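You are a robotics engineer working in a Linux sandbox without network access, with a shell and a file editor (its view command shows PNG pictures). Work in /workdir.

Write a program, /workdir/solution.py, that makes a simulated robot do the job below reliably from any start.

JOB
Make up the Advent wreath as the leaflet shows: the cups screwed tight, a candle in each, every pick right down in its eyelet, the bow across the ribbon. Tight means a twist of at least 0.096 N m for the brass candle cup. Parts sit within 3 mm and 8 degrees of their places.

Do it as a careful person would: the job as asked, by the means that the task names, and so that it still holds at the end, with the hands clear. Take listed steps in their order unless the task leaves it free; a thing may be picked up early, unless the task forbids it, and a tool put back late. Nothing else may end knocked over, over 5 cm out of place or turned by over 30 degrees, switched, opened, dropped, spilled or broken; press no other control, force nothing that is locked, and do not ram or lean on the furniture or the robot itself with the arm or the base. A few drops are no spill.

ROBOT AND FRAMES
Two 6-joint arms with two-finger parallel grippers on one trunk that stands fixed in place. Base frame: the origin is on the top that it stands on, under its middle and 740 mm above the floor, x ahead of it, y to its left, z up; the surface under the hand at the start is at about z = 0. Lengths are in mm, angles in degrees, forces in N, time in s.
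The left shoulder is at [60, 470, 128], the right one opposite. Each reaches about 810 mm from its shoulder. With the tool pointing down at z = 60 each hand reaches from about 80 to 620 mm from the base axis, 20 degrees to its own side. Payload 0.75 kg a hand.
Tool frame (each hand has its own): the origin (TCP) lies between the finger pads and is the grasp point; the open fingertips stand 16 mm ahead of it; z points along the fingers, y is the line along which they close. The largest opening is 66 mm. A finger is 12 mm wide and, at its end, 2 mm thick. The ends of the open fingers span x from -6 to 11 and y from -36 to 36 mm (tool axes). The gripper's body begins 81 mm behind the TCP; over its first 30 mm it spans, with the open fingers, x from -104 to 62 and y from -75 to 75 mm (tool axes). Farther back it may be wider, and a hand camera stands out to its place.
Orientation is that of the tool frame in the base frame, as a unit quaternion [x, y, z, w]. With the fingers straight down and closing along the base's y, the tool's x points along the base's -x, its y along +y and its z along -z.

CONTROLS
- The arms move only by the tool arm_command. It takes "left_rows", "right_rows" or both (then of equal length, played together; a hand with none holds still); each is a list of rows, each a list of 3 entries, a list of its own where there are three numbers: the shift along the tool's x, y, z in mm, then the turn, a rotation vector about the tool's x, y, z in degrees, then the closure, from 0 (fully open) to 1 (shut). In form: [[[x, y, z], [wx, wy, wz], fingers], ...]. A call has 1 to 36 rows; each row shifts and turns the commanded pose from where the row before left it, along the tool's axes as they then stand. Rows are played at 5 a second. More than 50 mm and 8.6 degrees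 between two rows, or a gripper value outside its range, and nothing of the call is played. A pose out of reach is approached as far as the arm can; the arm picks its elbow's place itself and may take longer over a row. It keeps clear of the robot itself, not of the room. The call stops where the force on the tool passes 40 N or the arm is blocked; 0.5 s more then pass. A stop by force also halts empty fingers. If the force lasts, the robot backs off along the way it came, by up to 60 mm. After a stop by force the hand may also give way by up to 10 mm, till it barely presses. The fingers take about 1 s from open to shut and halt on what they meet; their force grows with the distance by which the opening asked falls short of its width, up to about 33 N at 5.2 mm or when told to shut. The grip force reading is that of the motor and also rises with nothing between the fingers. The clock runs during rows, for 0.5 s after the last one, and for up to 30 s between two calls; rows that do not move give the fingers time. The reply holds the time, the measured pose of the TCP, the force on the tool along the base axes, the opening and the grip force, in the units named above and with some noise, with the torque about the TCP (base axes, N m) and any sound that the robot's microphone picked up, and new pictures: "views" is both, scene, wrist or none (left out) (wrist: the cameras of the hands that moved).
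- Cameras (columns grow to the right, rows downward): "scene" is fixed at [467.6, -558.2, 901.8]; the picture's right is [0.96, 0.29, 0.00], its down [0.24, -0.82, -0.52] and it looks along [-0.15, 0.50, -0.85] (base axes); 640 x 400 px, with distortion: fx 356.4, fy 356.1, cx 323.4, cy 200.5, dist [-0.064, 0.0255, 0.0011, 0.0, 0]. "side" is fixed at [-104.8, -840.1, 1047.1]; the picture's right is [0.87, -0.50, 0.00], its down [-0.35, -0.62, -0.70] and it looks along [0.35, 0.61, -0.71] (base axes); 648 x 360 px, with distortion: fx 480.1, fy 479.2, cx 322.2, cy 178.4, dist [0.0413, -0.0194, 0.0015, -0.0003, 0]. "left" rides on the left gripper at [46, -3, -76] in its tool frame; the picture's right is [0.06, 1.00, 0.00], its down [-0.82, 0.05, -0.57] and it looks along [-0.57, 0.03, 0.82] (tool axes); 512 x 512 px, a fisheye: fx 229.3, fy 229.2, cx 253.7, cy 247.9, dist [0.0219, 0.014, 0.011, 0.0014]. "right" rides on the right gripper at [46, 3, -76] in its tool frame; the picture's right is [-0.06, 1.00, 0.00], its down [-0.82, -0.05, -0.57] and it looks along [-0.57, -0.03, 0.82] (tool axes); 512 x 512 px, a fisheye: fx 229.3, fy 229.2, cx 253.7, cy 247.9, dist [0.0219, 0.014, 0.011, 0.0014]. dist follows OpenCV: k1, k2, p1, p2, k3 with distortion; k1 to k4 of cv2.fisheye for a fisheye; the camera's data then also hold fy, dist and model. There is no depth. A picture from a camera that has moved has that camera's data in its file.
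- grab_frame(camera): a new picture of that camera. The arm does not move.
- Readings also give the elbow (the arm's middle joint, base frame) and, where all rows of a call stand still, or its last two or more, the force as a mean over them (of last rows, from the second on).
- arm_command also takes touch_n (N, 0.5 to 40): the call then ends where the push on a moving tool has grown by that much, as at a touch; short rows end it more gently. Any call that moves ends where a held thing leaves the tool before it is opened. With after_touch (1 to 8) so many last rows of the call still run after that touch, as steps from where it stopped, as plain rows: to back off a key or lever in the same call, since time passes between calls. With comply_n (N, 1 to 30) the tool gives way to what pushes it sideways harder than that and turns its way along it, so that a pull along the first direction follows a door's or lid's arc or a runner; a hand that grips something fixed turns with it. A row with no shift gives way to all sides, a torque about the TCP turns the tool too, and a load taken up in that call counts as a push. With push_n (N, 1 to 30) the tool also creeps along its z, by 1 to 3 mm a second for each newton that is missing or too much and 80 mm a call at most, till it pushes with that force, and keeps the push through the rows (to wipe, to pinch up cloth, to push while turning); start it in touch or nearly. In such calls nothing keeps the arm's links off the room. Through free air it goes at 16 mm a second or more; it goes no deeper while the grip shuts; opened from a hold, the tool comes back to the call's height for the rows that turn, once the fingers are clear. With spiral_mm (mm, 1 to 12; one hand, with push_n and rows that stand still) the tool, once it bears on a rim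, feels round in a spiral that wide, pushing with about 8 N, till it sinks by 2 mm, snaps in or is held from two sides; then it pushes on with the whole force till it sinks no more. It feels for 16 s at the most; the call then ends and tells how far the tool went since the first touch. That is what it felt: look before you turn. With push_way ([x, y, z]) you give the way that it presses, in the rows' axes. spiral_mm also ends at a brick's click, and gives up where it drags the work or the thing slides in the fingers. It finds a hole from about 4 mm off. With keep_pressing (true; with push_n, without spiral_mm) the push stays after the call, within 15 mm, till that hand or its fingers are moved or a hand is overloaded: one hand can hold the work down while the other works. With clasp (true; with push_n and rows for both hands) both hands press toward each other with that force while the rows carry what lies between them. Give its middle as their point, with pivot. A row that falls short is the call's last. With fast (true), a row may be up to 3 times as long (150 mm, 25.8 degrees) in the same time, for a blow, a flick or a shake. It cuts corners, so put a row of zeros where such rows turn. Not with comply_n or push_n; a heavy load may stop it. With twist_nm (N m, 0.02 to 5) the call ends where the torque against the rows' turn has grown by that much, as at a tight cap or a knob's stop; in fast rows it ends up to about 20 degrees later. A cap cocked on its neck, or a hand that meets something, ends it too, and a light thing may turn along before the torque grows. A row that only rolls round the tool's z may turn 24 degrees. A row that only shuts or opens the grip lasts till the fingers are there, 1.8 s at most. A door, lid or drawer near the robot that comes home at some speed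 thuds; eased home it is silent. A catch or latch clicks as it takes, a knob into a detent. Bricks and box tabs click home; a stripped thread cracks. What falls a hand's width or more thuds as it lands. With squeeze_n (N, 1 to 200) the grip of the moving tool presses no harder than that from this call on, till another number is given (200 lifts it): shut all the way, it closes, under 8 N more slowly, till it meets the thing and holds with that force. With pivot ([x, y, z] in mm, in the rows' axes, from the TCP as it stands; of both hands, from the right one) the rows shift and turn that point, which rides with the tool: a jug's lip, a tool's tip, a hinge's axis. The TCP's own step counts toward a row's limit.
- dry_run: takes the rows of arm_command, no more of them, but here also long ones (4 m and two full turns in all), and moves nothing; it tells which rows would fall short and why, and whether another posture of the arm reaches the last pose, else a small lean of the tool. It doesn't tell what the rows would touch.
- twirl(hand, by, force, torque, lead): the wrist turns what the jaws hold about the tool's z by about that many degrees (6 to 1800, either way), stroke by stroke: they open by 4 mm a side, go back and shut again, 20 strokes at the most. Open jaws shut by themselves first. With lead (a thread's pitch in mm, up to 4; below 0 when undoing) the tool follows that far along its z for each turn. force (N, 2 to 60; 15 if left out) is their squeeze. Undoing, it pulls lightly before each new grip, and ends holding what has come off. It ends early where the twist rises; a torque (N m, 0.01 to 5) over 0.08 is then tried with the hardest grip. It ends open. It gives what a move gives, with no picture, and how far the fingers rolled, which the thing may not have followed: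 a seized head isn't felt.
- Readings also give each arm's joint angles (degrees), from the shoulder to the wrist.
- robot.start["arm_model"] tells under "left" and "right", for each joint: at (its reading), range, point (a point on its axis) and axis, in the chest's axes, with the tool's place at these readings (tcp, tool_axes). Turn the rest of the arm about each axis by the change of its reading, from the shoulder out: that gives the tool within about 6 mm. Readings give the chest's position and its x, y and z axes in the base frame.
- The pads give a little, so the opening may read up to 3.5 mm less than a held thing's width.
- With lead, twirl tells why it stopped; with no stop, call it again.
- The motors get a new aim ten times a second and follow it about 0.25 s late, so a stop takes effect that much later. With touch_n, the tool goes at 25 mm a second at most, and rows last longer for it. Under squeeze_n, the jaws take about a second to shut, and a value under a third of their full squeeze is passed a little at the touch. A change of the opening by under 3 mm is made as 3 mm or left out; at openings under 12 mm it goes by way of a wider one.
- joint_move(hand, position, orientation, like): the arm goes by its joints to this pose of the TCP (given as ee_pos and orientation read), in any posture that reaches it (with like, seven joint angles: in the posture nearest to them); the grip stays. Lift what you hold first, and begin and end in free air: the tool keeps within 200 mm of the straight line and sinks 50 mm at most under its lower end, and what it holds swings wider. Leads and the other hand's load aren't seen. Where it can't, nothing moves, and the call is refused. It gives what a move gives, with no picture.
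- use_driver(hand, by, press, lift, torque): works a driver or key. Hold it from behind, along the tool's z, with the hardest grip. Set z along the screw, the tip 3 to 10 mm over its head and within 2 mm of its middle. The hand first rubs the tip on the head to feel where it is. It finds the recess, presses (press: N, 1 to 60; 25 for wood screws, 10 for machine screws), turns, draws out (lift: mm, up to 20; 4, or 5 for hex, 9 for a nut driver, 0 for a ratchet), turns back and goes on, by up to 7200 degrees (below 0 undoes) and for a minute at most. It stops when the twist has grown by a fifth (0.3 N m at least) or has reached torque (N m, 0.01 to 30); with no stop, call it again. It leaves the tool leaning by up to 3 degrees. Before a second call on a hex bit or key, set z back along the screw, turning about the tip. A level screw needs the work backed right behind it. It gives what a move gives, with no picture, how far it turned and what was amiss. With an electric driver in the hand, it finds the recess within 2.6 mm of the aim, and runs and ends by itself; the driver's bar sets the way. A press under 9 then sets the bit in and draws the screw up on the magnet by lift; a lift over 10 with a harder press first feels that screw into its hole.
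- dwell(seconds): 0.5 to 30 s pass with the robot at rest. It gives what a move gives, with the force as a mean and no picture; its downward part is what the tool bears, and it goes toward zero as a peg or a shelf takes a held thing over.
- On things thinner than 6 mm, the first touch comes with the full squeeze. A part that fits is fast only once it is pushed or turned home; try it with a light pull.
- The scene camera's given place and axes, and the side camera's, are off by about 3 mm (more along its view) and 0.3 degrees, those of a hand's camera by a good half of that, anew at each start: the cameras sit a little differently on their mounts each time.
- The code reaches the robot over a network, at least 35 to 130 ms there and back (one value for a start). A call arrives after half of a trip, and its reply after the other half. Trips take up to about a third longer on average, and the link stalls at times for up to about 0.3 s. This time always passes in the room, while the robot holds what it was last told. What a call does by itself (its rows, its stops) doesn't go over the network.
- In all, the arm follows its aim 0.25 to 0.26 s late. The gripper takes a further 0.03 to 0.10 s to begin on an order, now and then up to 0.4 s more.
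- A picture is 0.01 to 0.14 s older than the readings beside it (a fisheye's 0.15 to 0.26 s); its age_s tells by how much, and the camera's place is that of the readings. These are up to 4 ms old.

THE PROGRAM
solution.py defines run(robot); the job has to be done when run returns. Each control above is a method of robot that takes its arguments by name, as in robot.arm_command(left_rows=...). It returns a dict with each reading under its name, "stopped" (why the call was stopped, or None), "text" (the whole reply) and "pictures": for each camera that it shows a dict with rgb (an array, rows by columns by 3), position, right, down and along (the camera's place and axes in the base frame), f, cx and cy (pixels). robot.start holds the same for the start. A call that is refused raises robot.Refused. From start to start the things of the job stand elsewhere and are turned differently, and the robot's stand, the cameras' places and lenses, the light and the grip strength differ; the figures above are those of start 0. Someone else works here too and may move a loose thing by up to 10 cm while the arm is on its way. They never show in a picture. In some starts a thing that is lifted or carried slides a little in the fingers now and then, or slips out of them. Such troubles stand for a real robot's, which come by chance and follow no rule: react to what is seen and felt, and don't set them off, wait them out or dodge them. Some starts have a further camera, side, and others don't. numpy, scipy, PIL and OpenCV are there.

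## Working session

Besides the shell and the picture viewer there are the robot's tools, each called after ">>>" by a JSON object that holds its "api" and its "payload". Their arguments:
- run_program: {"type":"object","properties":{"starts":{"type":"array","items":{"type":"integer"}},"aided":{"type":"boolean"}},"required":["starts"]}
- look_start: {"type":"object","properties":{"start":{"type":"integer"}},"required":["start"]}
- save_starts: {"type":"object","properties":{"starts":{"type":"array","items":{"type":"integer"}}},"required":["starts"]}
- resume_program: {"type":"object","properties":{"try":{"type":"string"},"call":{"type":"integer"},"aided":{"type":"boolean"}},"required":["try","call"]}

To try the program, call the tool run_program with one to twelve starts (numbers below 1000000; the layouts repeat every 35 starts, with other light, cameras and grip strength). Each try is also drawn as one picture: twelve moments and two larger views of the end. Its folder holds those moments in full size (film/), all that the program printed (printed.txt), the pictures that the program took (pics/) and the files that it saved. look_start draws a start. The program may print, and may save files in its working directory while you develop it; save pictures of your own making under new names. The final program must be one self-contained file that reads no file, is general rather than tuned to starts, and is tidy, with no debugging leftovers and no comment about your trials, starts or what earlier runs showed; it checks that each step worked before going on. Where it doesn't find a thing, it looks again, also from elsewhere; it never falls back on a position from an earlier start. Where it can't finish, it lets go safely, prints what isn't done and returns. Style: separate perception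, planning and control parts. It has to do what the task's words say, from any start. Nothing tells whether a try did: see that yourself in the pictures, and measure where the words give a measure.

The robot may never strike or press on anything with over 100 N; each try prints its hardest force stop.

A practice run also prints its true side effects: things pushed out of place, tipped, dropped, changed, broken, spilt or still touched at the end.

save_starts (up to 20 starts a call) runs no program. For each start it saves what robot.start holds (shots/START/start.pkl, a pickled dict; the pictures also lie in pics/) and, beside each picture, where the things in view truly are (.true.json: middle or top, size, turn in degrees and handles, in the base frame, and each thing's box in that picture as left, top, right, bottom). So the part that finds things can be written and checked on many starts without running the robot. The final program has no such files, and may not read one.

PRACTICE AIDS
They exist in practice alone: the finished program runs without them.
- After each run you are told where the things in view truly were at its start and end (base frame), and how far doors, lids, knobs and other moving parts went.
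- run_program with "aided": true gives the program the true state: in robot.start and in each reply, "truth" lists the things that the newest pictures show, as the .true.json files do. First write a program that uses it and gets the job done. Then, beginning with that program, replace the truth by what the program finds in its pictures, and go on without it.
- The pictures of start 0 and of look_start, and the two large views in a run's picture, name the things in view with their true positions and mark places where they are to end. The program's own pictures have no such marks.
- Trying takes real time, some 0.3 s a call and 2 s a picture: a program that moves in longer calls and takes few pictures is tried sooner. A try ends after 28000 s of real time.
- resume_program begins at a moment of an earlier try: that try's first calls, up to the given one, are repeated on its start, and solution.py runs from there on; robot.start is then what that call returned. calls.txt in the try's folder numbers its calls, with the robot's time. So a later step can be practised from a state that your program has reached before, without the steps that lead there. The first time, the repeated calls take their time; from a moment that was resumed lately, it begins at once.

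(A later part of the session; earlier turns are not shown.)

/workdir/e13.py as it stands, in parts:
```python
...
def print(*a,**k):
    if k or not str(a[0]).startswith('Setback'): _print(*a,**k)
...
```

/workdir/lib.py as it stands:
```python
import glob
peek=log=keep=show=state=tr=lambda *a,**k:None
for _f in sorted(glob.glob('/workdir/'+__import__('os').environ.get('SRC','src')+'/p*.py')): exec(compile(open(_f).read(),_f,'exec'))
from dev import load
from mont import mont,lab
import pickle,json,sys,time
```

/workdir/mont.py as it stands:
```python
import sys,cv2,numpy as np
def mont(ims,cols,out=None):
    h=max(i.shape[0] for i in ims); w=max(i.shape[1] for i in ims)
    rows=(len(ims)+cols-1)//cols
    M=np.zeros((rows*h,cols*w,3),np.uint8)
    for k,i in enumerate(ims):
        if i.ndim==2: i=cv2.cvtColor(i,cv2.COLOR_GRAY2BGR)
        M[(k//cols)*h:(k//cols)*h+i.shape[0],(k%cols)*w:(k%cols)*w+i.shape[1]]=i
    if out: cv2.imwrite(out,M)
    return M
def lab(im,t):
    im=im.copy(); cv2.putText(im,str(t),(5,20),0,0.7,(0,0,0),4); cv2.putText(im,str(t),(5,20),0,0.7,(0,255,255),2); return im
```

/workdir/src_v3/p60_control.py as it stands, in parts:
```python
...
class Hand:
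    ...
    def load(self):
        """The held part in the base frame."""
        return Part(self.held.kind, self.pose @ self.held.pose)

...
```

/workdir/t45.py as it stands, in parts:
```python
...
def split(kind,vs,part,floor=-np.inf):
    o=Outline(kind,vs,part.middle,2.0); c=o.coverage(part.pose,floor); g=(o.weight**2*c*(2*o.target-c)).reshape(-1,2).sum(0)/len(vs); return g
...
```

View /workdir/v/a.png

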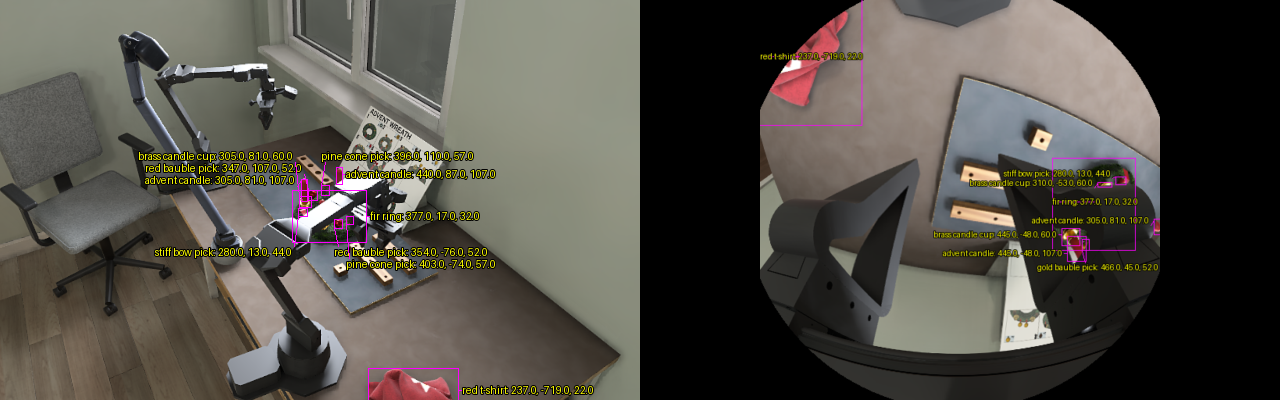

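```bash
cd /workdir && cmp solution.py solution_v3.py && echo same && cat pv.py && cat pn.py && ls && ls tries 2>/dev/null | tail -15
```

```text
same
# pv.py run x,y,z first-last maxdist [n]: crops of a clean run's pictures aimed at a point (reported camera poses)
from lib import *
import glob
run=sys.argv[1]; P=np.array(eval(sys.argv[2]),float); a,b=map(int,sys.argv[3].split('-')); ims=[]
for f in sorted(glob.glob(f'runs/{run}/pics/*.json'),key=lambda f:int(f.split('/')[-1].split('_')[0])):
    n=int(f.split('/')[-1].split('_')[0]); j=json.load(open(f))
    if not a<=n<=b or j.get('model')!='fisheye' or norm(P-j['position'])>float(sys.argv[4]): continue
    u=Lens(j).pixels((P-j['position'])@np.column_stack([j['right'],j['down'],j['along']])); im=cv2.imread(f[:-4]+'png')
    ims.append(lab(cv2.resize(cv2.getRectSubPix(im,(200,200),tuple(u)),(300,300)),str(n)))
N=int(sys.argv[5]) if len(sys.argv)>5 else 10
mont(ims[:N],min(5,len(ims)),'v/a.png'); print(len(ims))
# pn.py run:n,n,n ... : chosen pictures of a clean run
import sys,glob,cv2
from mont import *
ims=[]
for a in sys.argv[1:]:
    run,r=a.split(':')
    for n in r.split(','):
        f=glob.glob(f'runs/{run}/pics/{int(n):03d}_*.png')[0]
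        ims.append(lab(cv2.resize(cv2.imread(f)[90:350,126:386],(300,300),interpolation=cv2.INTER_CUBIC),f'{run[9:]} {n}'))
mont(ims,5,'v/a.png')
__pycache__
a1.py
a2.py
a3.py
a4.py
a5.py
a6.py
build.py
cache
cal.pkl
cl.py
cv_.py
data.py
dev.py
devhooks.py
e1.py
e10.py
e11.py
e12.py
e13.py
e14.py
e15.py
e16.py
e2.py
e3.py
e4.py
e5.py
e6.py
e7.py
e8.py
e9.py
ed.py
ex.py
ex2.py
fv.py
kin.py
lg.sh
lib.py
lv.py
mke.py
mkh.py
mkr.py
mont.py
ortho.py
pics
pk.py
pk2.py
pk3.py
pk4.py
pk5.py
pk6.py
pl.py
plot.py
pn.py
pv.py
rc.py
ringfit.py
runs
rv.py
shots
sim.py
simall.sh
smoke.py
solution.py
solution_v1.py
solution_v2.py
solution_v3.py
src
src_ctx4
src_ctx5
src_ctx6
src_ctx7
src_ctx8
src_v1
src_v2
src_v3
start0
sysid.py
t1.py
t10.py
t11.py
t12.py
t13.py
t14.py
t15.py
t16.py
t17.py
t18.py
t19.py
t2.py
t20.py
t21.py
t22.py
t23.py
t24.py
t25.py
t26.py
t27.py
t28.py
t29.py
t3.py
t30.py
t31.py
t32.py
t32b.py
t33.py
t34.py
t35.py
t36.py
t37.py
t38.py
t39.py
t4.py
t40.py
t41.py
t42.py
t43.py
t44.py
t45.py
t46.py
t47.py
t48.py
t49.py
t5.py
t50.py
t51.py
t52.py
t53.py
t54.py
t55.py
t56.py
t57.py
t58.py
t6.py
t60.py
t61.py
t62.py
t63.py
t64.py
t65.py
t66.py
t67.py
t68.py
t69.py
t7.py
t70.py
t71.py
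t72.py
t73.py
t74.py
t75.py
t76.py
t77.py
t78.py
t79.py
t8.py
t80.py
t81.py
t9.py
tab.py
th.py
tid.py
tw.py
tw2.py
up.py
up2.py
up3.py
up4.py
up5.py
up6.py
v
```

```bash
cd /workdir && ls runs/043_start250/pics/*.json | sed 's/.*\///' | sort -n | tail -30 | tr '\n' ' '; python pv.py 043_start250 468,-4,60 1100-1900 300 15 && cp v/a.png v/b250.png; python pn.py 043_start259:271,274,277,280,302 043_start268:323,327,329,333,344 && cp v/a.png v/b259.png; cat runs/043_start259/printed.txt; cat runs/043_start268/printed.txt; cat runs/043_start250/printed.txt
```

```text
1230_right.json 1270_right.json 1274_left.json 1276_left.json 1279_left.json 1283_left.json 1293_left.json 1295_left.json 1323_left.json 1326_left.json 1328_left.json 1331_left.json 1334_left.json 1344_left.json 1346_left.json 1372_left.json 1375_left.json 1377_left.json 1380_left.json 1383_left.json 1393_left.json 1395_left.json 1440_left.json 1443_left.json 1445_left.json 1448_left.json 1451_left.json 1461_left.json 1463_left.json 1484_left.json 31
Setback: the left arm stopped in row 4 (left hand): the held thing left the tool; the commanded pose is now the measured one.
The wreath is made up.
Setback: the cup does not sit right.
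Setback: the right hand meets something on its way.
Setback: the right hand meets something on its way.
The wreath is made up.
The wreath is made up.
```

View /workdir/v/b250.png

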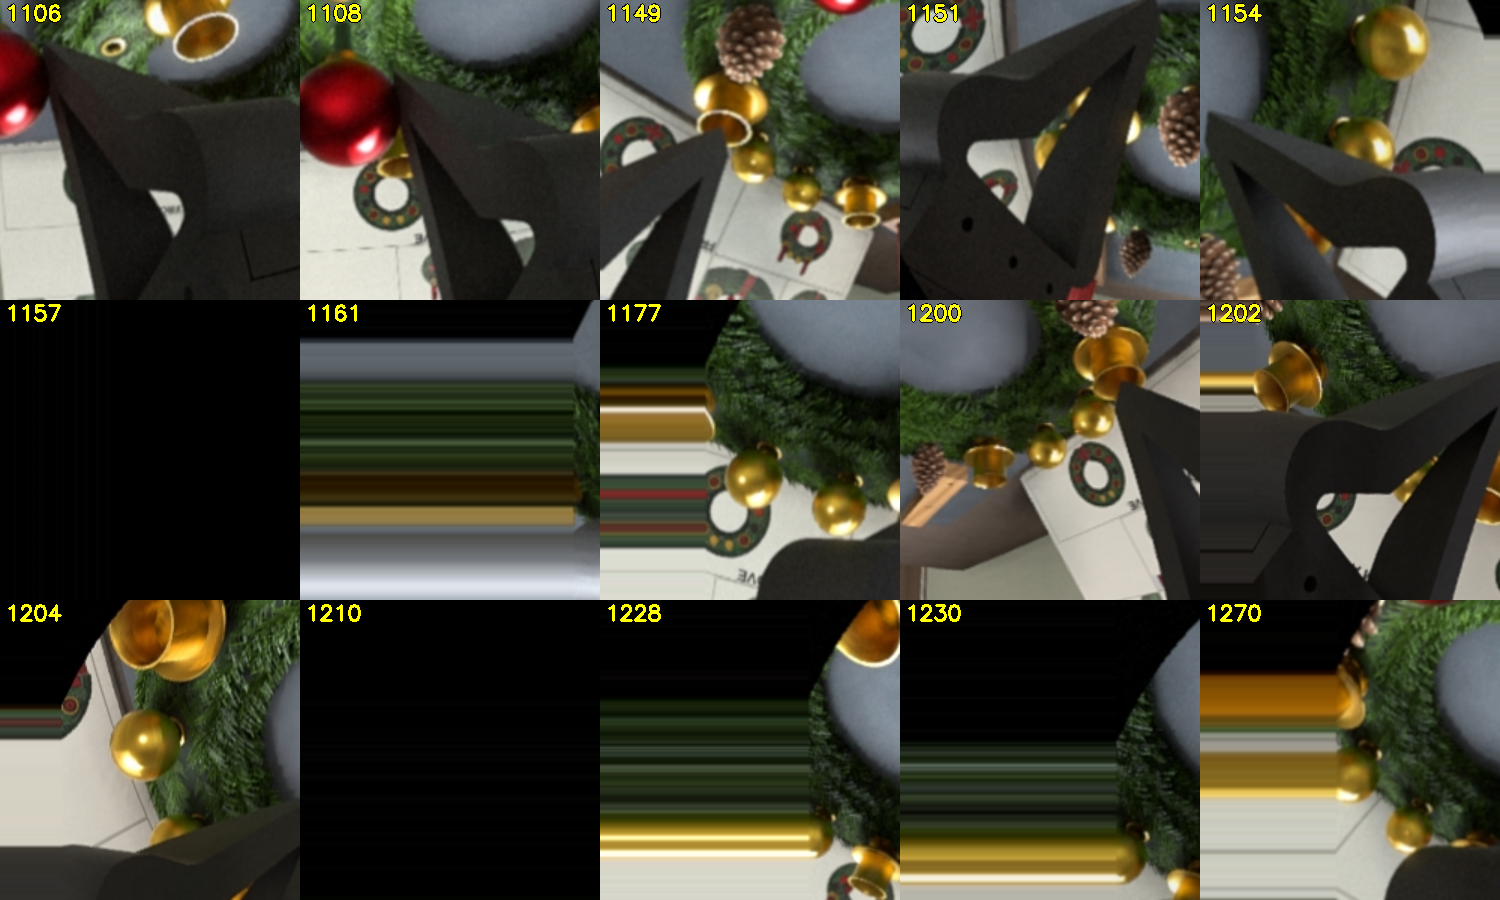

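View /workdir/v/b259.png

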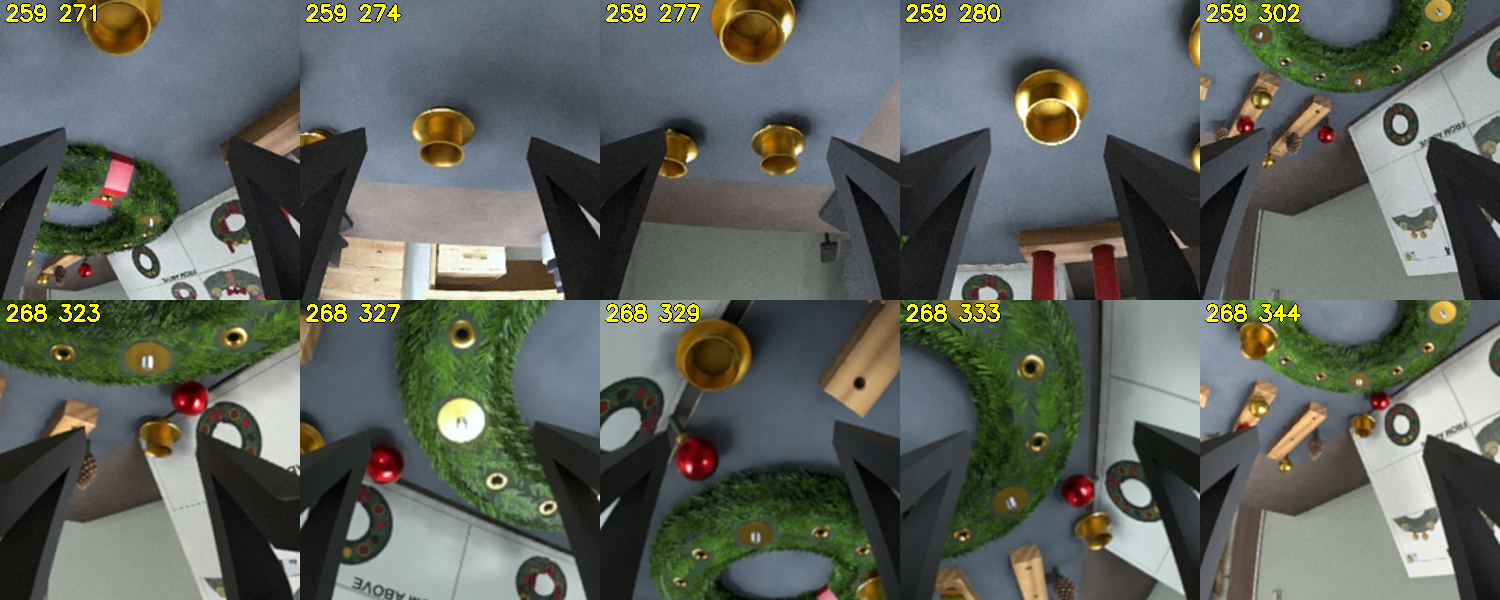

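```bash
cd /workdir && ls runs/043_start268/pics/*.png | sed 's/.*\///' | sort -n | head -70 | tr '\n' ' '; echo; ls runs/043_start259/pics/*.png | sed 's/.*\///' | sort -n | head -70 | tr '\n' ' '; echo; ls runs/043_start268 runs/043_start268/film; cat mont.py; python - <<'E'
import glob,cv2
from mont import *
def num(f): return int(f.split('/')[-1].split('_')[0])
ims=[]
for n in (1393,1440,1461,1484):
    f=glob.glob(f'runs/043_start250/pics/{n}_*.png')[0]
    ims.append(lab(cv2.imread(f),f'250 {n}'))
mont(ims,2,'v/c250.png')
E
```

```text
000_left.png 000_right.png 000_scene.png 000_side.png 006_right.png 009_right.png 011_right.png 014_right.png 017_right.png 019_right.png 023_left.png 026_left.png 028_left.png 031_left.png 034_left.png 036_left.png 040_left.png 042_left.png 045_left.png 047_left.png 050_left.png 052_left.png 055_left.png 058_right.png 061_right.png 064_right.png 066_right.png 069_right.png 071_right.png 074_right.png 079_left.png 082_left.png 084_left.png 088_left.png 099_left.png 102_left.png 130_left.png 137_right.png 170_right.png 202_right.png 233_right.png 260_left.png 262_left.png 266_left.png 270_left.png 281_left.png 283_left.png 323_left.png 327_right.png 329_right.png 333_right.png 344_left.png 346_left.png 348_left.png 351_left.png 353_left.png 355_left.png 357_left.png 359_left.png 362_right.png 364_right.png 366_right.png 368_right.png 371_right.png 373_right.png 375_right.png 379_right.png 381_right.png 383_right.png 386_right.png 
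000_left.png 000_right.png 000_scene.png 000_side.png 006_right.png 008_right.png 011_right.png 014_right.png 017_right.png 019_right.png 023_left.png 026_left.png 028_left.png 031_left.png 034_left.png 036_left.png 040_left.png 042_left.png 045_left.png 048_left.png 050_left.png 053_left.png 055_left.png 059_right.png 061_right.png 064_right.png 066_right.png 069_right.png 071_right.png 074_right.png 079_left.png 081_left.png 084_left.png 088_left.png 100_left.png 102_left.png 143_left.png 146_left.png 179_left.png 214_left.png 245_left.png 271_left.png 274_left.png 277_left.png 280_left.png 302_left.png 304_left.png 306_left.png 308_left.png 310_left.png 312_left.png 314_left.png 316_left.png 320_right.png 322_right.png 324_right.png 326_right.png 328_right.png 330_right.png 332_right.png 337_left.png 339_left.png 342_left.png 346_left.png 356_left.png 358_left.png 382_left.png 387_right.png 418_right.png 450_right.png 
runs/043_start268:
calls.txt
film
film.png
pics
printed.txt
solution.py

runs/043_start268/film:
00_0s.png
01_56s.png
02_148s.png
03_235s.png
04_370s.png
05_570s.png
06_886s.png
07_1103s.png
08_1367s.png
09_1685s.png
10_2219s.png
11_2680s.png
import sys,cv2,numpy as np
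def mont(ims,cols,out=None):
    h=max(i.shape[0] for i in ims); w=max(i.shape[1] for i in ims)
    rows=(len(ims)+cols-1)//cols
    M=np.zeros((rows*h,cols*w,3),np.uint8)
    for k,i in enumerate(ims):
        if i.ndim==2: i=cv2.cvtColor(i,cv2.COLOR_GRAY2BGR)
        M[(k//cols)*h:(k//cols)*h+i.shape[0],(k%cols)*w:(k%cols)*w+i.shape[1]]=i
    if out: cv2.imwrite(out,M)
    return M
def lab(im,t):
    im=im.copy(); cv2.putText(im,str(t),(5,20),0,0.7,(0,0,0),4); cv2.putText(im,str(t),(5,20),0,0.7,(0,255,255),2); return im
```

View /workdir/v/c250.png

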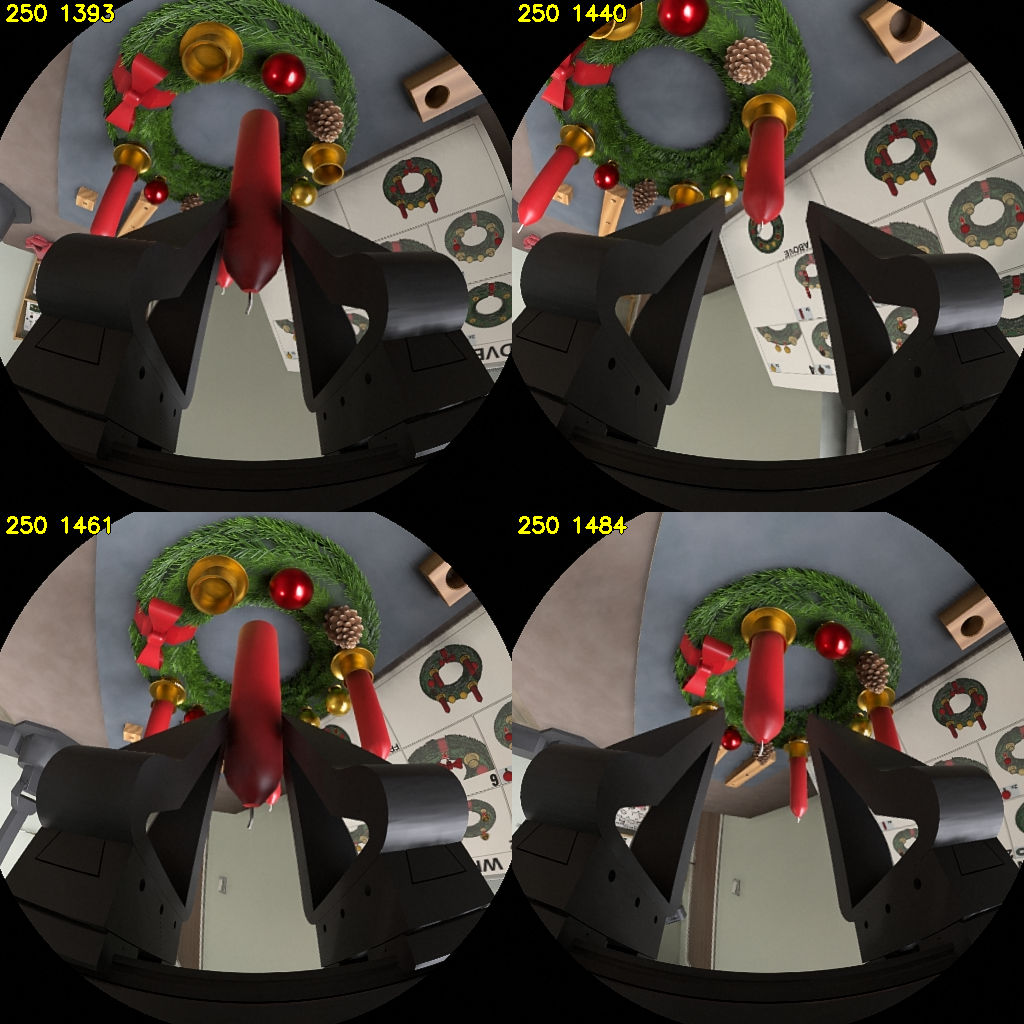

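```bash
cd /workdir && python - <<'E'
import glob,cv2
from mont import *
for s in (268,259):
    ims=[]
    for f in sorted(glob.glob(f'runs/043_start{s}/film/*.png'))[:8]:
        im=cv2.imread(f)
        print(f,im.shape)
        ims.append(lab(im,f'{s} '+f.split('/')[-1][:-4]))
    mont([ims[i] for i in (0,2,3,4,5,6)],2,f'v/f{s}.png')
E
```

```text
runs/043_start268/film/00_0s.png (400, 640, 3)
runs/043_start268/film/01_56s.png (400, 640, 3)
runs/043_start268/film/02_148s.png (400, 640, 3)
runs/043_start268/film/03_235s.png (400, 640, 3)
runs/043_start268/film/04_370s.png (400, 640, 3)
runs/043_start268/film/05_570s.png (400, 640, 3)
runs/043_start268/film/06_886s.png (400, 640, 3)
runs/043_start268/film/07_1103s.png (400, 640, 3)
runs/043_start259/film/00_0s.png (400, 640, 3)
runs/043_start259/film/01_57s.png (400, 640, 3)
runs/043_start259/film/02_108s.png (400, 640, 3)
runs/043_start259/film/03_231s.png (400, 640, 3)
runs/043_start259/film/04_370s.png (400, 640, 3)
runs/043_start259/film/05_598s.png (400, 640, 3)
runs/043_start259/film/06_864s.png (400, 640, 3)
runs/043_start259/film/07_1068s.png (400, 640, 3)
```

View /workdir/v/f268.png

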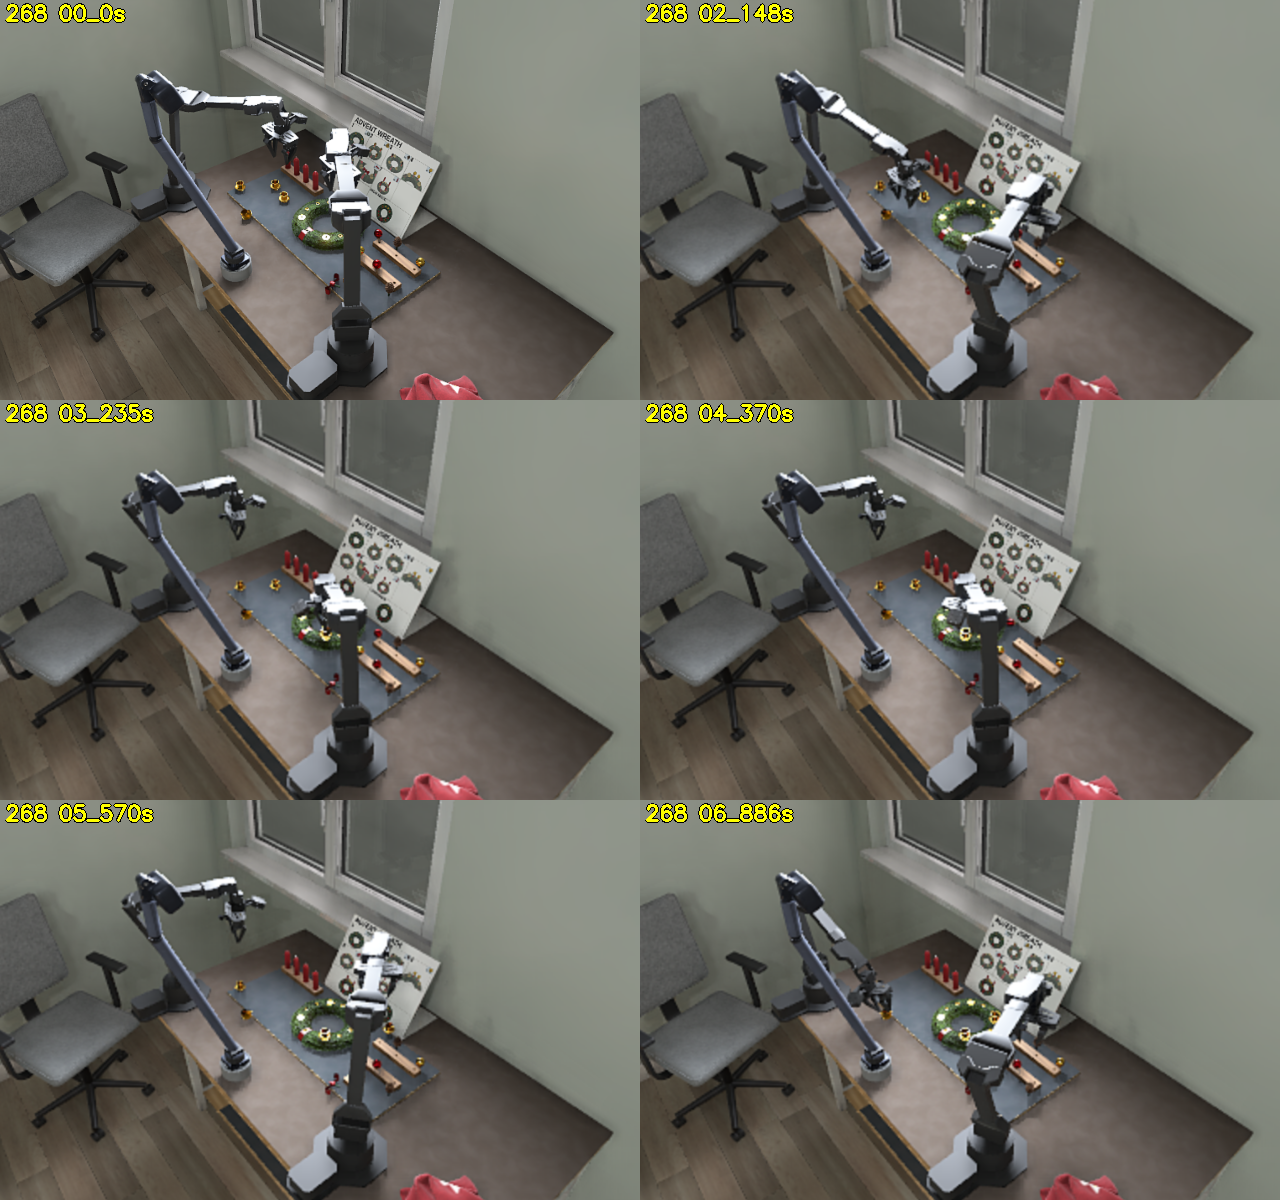

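View /workdir/v/f259.png

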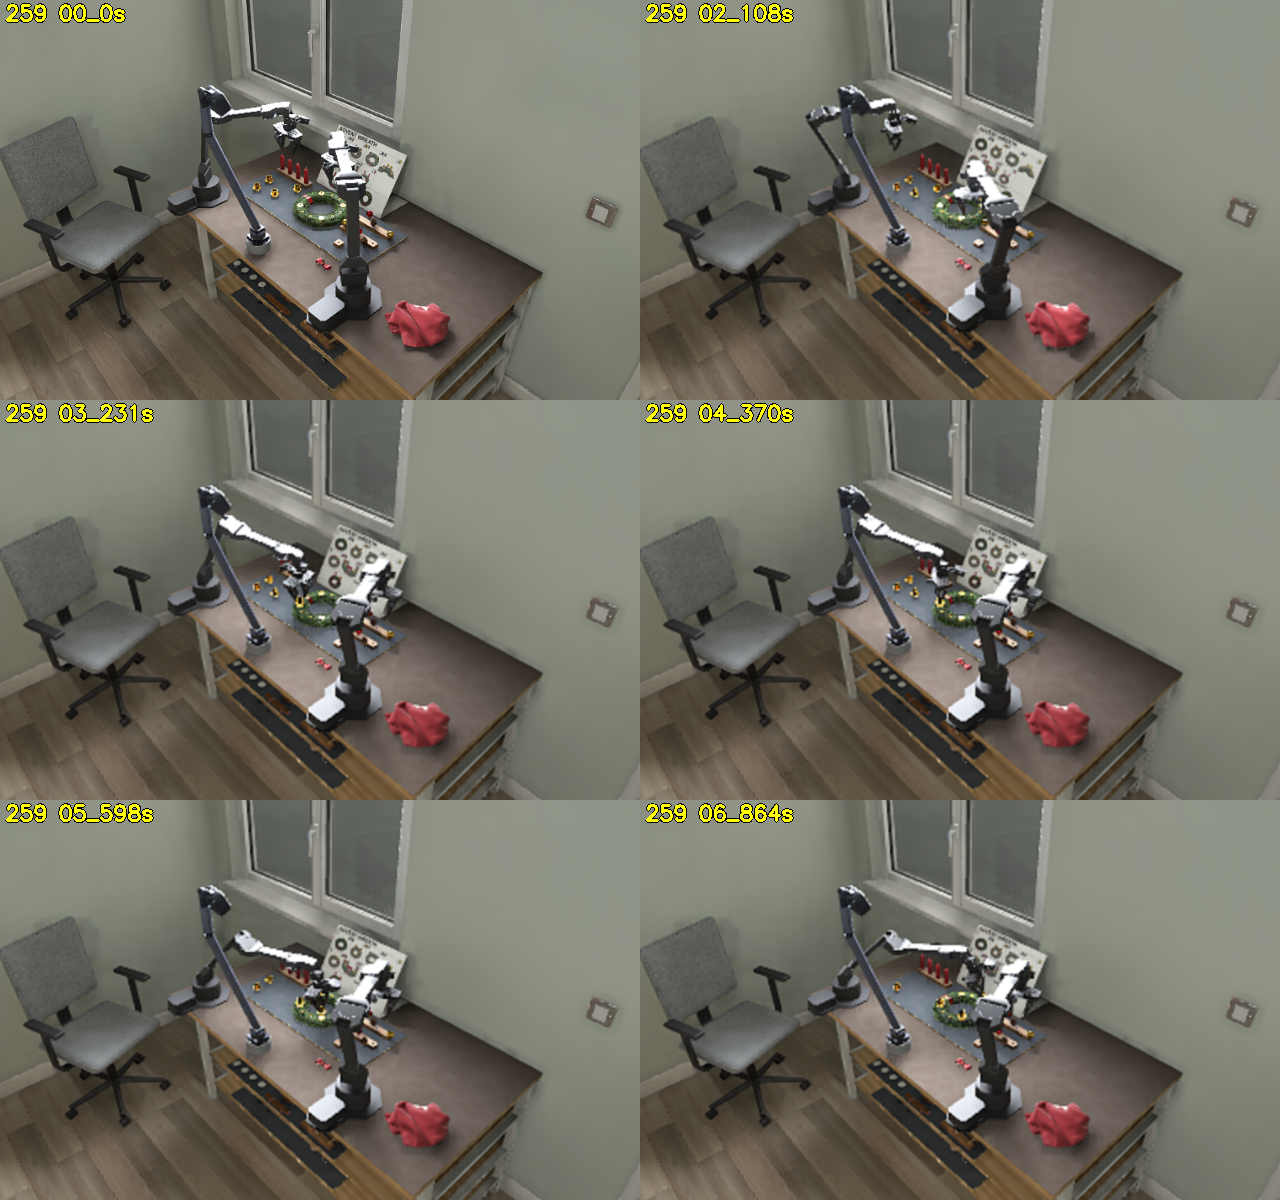

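```bash
cd /workdir && python - <<'E'
import glob,cv2,json
from mont import *
ims=[]
for n in (130,137,170,202,233,260,281,283):
    f=glob.glob(f'runs/043_start268/pics/{n}_*.png')[0]
    j=json.load(open(f[:-3]+'json'))
    print(f,[round(v) for v in j['position']],{k:v for k,v in j.items() if 'time' in k or 'age' in k})
    ims.append(lab(cv2.imread(f),f.split('/')[-1]))
mont(ims,4,'v/g268.png')
E
head -3 runs/043_start268/calls.txt | cut -c1-250; sed -n '105,125p' runs/043_start268/calls.txt | cut -c1-220; grep -n -i -E "stop|thud|sound" runs/043_start268/calls.txt | cut -c1-220 | head -20
```

```text
runs/043_start268/pics/130_left.png [268, -11, 171] {'age_s': 0.189}
runs/043_start268/pics/137_right.png [335, -88, 183] {'age_s': 0.218}
runs/043_start268/pics/170_right.png [331, -85, 176] {'age_s': 0.243}
runs/043_start268/pics/202_right.png [334, -87, 173] {'age_s': 0.236}
runs/043_start268/pics/233_right.png [330, -88, 172] {'age_s': 0.226}
runs/043_start268/pics/260_left.png [303, 289, 154] {'age_s': 0.185}
runs/043_start268/pics/281_left.png [384, -38, 146] {'age_s': 0.172}
runs/043_start268/pics/283_left.png [383, -46, 140] {'age_s': 0.169}
1 1.1 s joint_move
2 2.1 s joint_move
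3 5.0 s arm_command
105 204.7 s arm_command
106 206.8 s arm_command
107 207.6 s arm_command
108 211.9 s arm_command
109 212.9 s arm_command
110 220.8 s arm_command
111 223.4 s arm_command
112 224.3 s arm_command
113 226.0 s arm_command
114 227.4 s arm_command
115 228.6 s arm_command
116 230.5 s arm_command
117 231.6 s arm_command
118 232.8 s arm_command
119 234.1 s arm_command
120 235.3 s arm_command
121 236.8 s arm_command
122 238.1 s arm_command
123 239.5 s arm_command
124 240.7 s arm_command
125 242.0 s arm_command
```

View /workdir/v/g268.png

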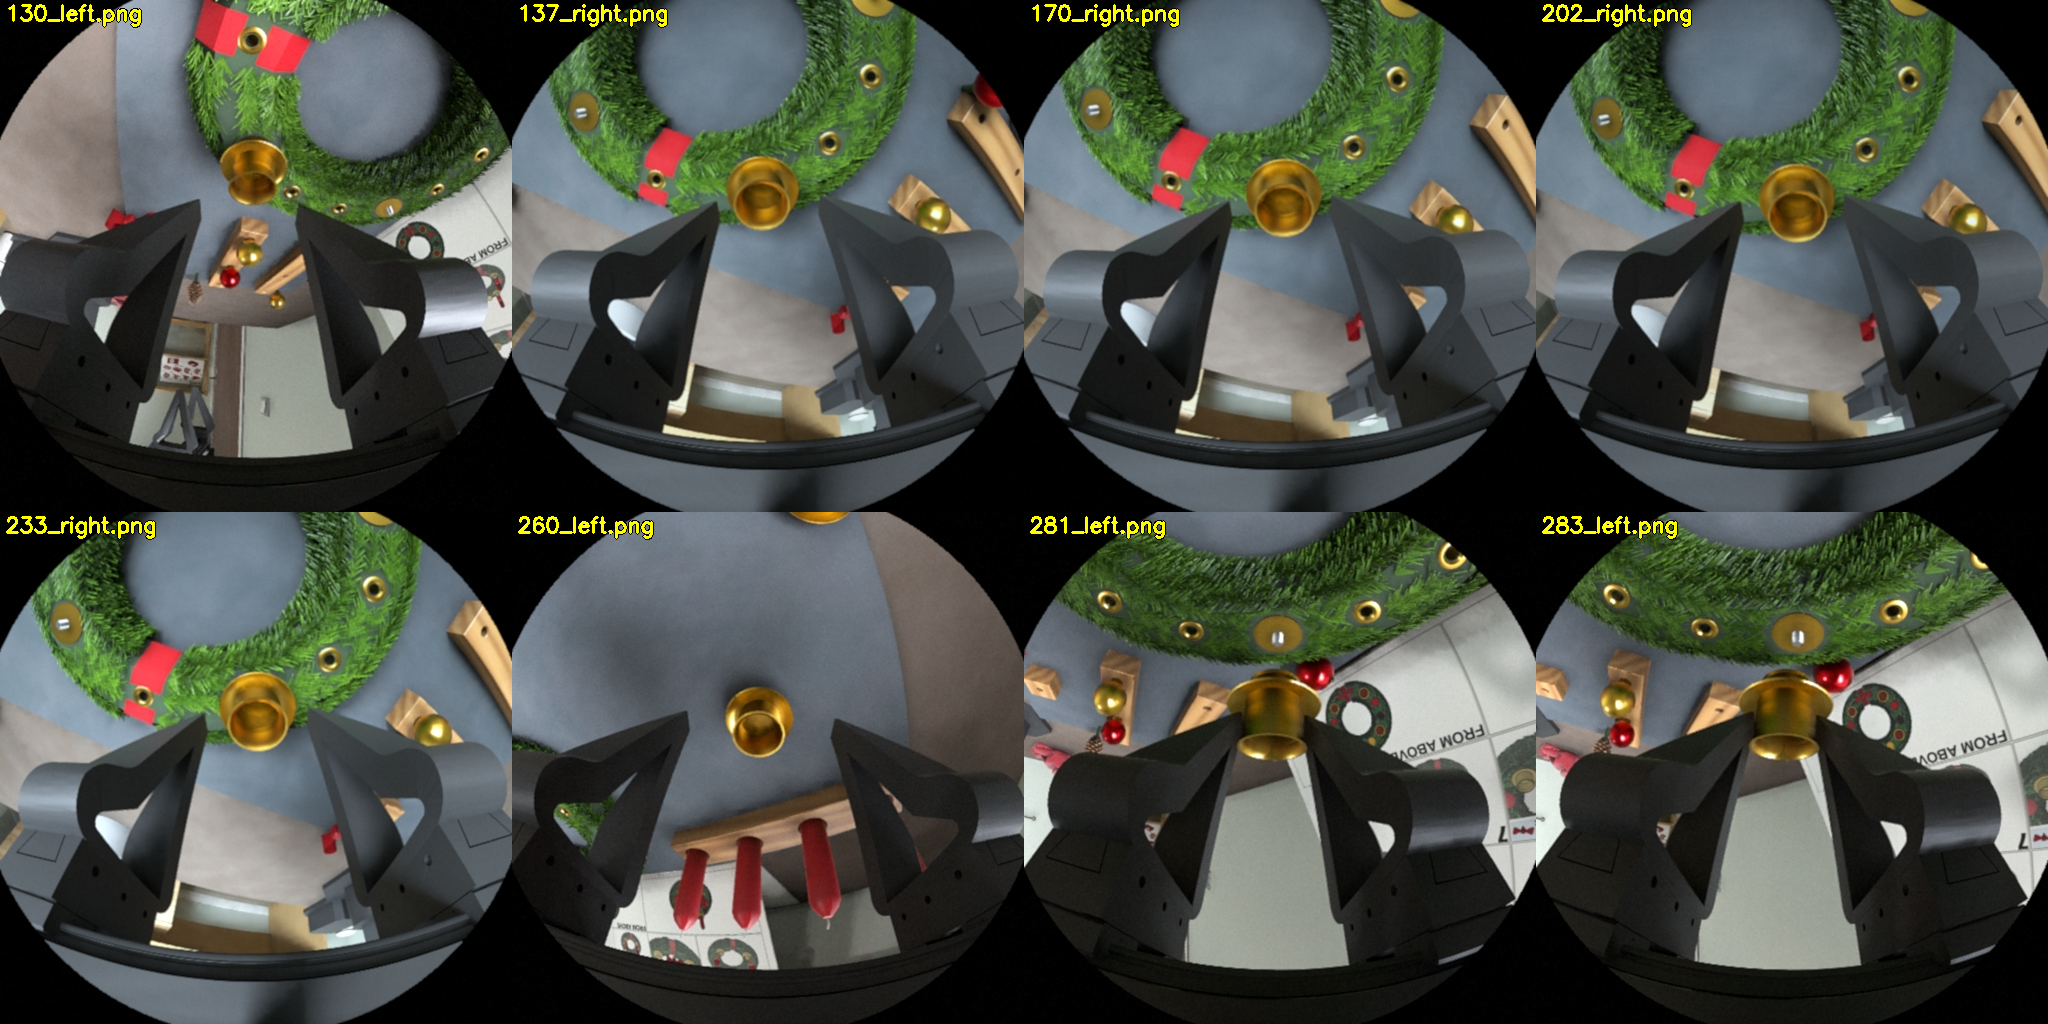

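```bash
cd /workdir && for d in runs/043_start*; do cmp solution.py $d/solution.py && echo "$d same file: $(tail -1 $d/printed.txt) ($(grep -c Setback $d/printed.txt) setbacks)"; done; cat runs/043_start251/printed.txt; python -m py_compile solution.py && echo compiles; wc -l solution.py; grep -n -E "^(import|from) " solution.py; echo '--- file access / truth / leftovers:'; grep -n -i -E "[^_.a-z]open\(|imread|imwrite|pickle|np\.load|np\.save|truth|debug|todo|trial|earlier run|start [0-9]" solution.py; echo '--- prints:'; grep -n "print(" solution.py
```

```text
runs/043_start250 same file: The wreath is made up. (0 setbacks)
runs/043_start251 same file: The wreath is made up. (4 setbacks)
runs/043_start253 same file: The wreath is made up. (0 setbacks)
runs/043_start254 same file: The wreath is made up. (0 setbacks)
runs/043_start259 same file: The wreath is made up. (1 setbacks)
runs/043_start263 same file: The wreath is made up. (0 setbacks)
runs/043_start267 same file: The wreath is made up. (0 setbacks)
runs/043_start268 same file: The wreath is made up. (3 setbacks)
runs/043_start275 same file: The wreath is made up. (0 setbacks)
runs/043_start278 same file: The wreath is made up. (0 setbacks)
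Setback: the bow is not between the fingers.
Setback: the right hand meets something on its way.
Setback: the bow is not between the fingers.
Setback: the right hand meets something on its way.
The wreath is made up.
compiles
2209 solution.py
5:import copy
6:import functools
7:import heapq
8:import itertools
10:import cv2
11:import numpy as np
12:from scipy.optimize import least_squares
13:from scipy.spatial.distance import cdist
14:from scipy.spatial.transform import Rotation
--- file access / truth / leftovers:
--- prints:
2181:                print(f"Setback: {trouble}.")
2191:                print(f"Setback: {trouble}.")
2206:        print(f"Giving up: {trouble}.")
2209:    print("Not done: " + ", ".join(kind.name for kind, _ in job.to_do) + "." if job.to_do else "The wreath is made up.")
```

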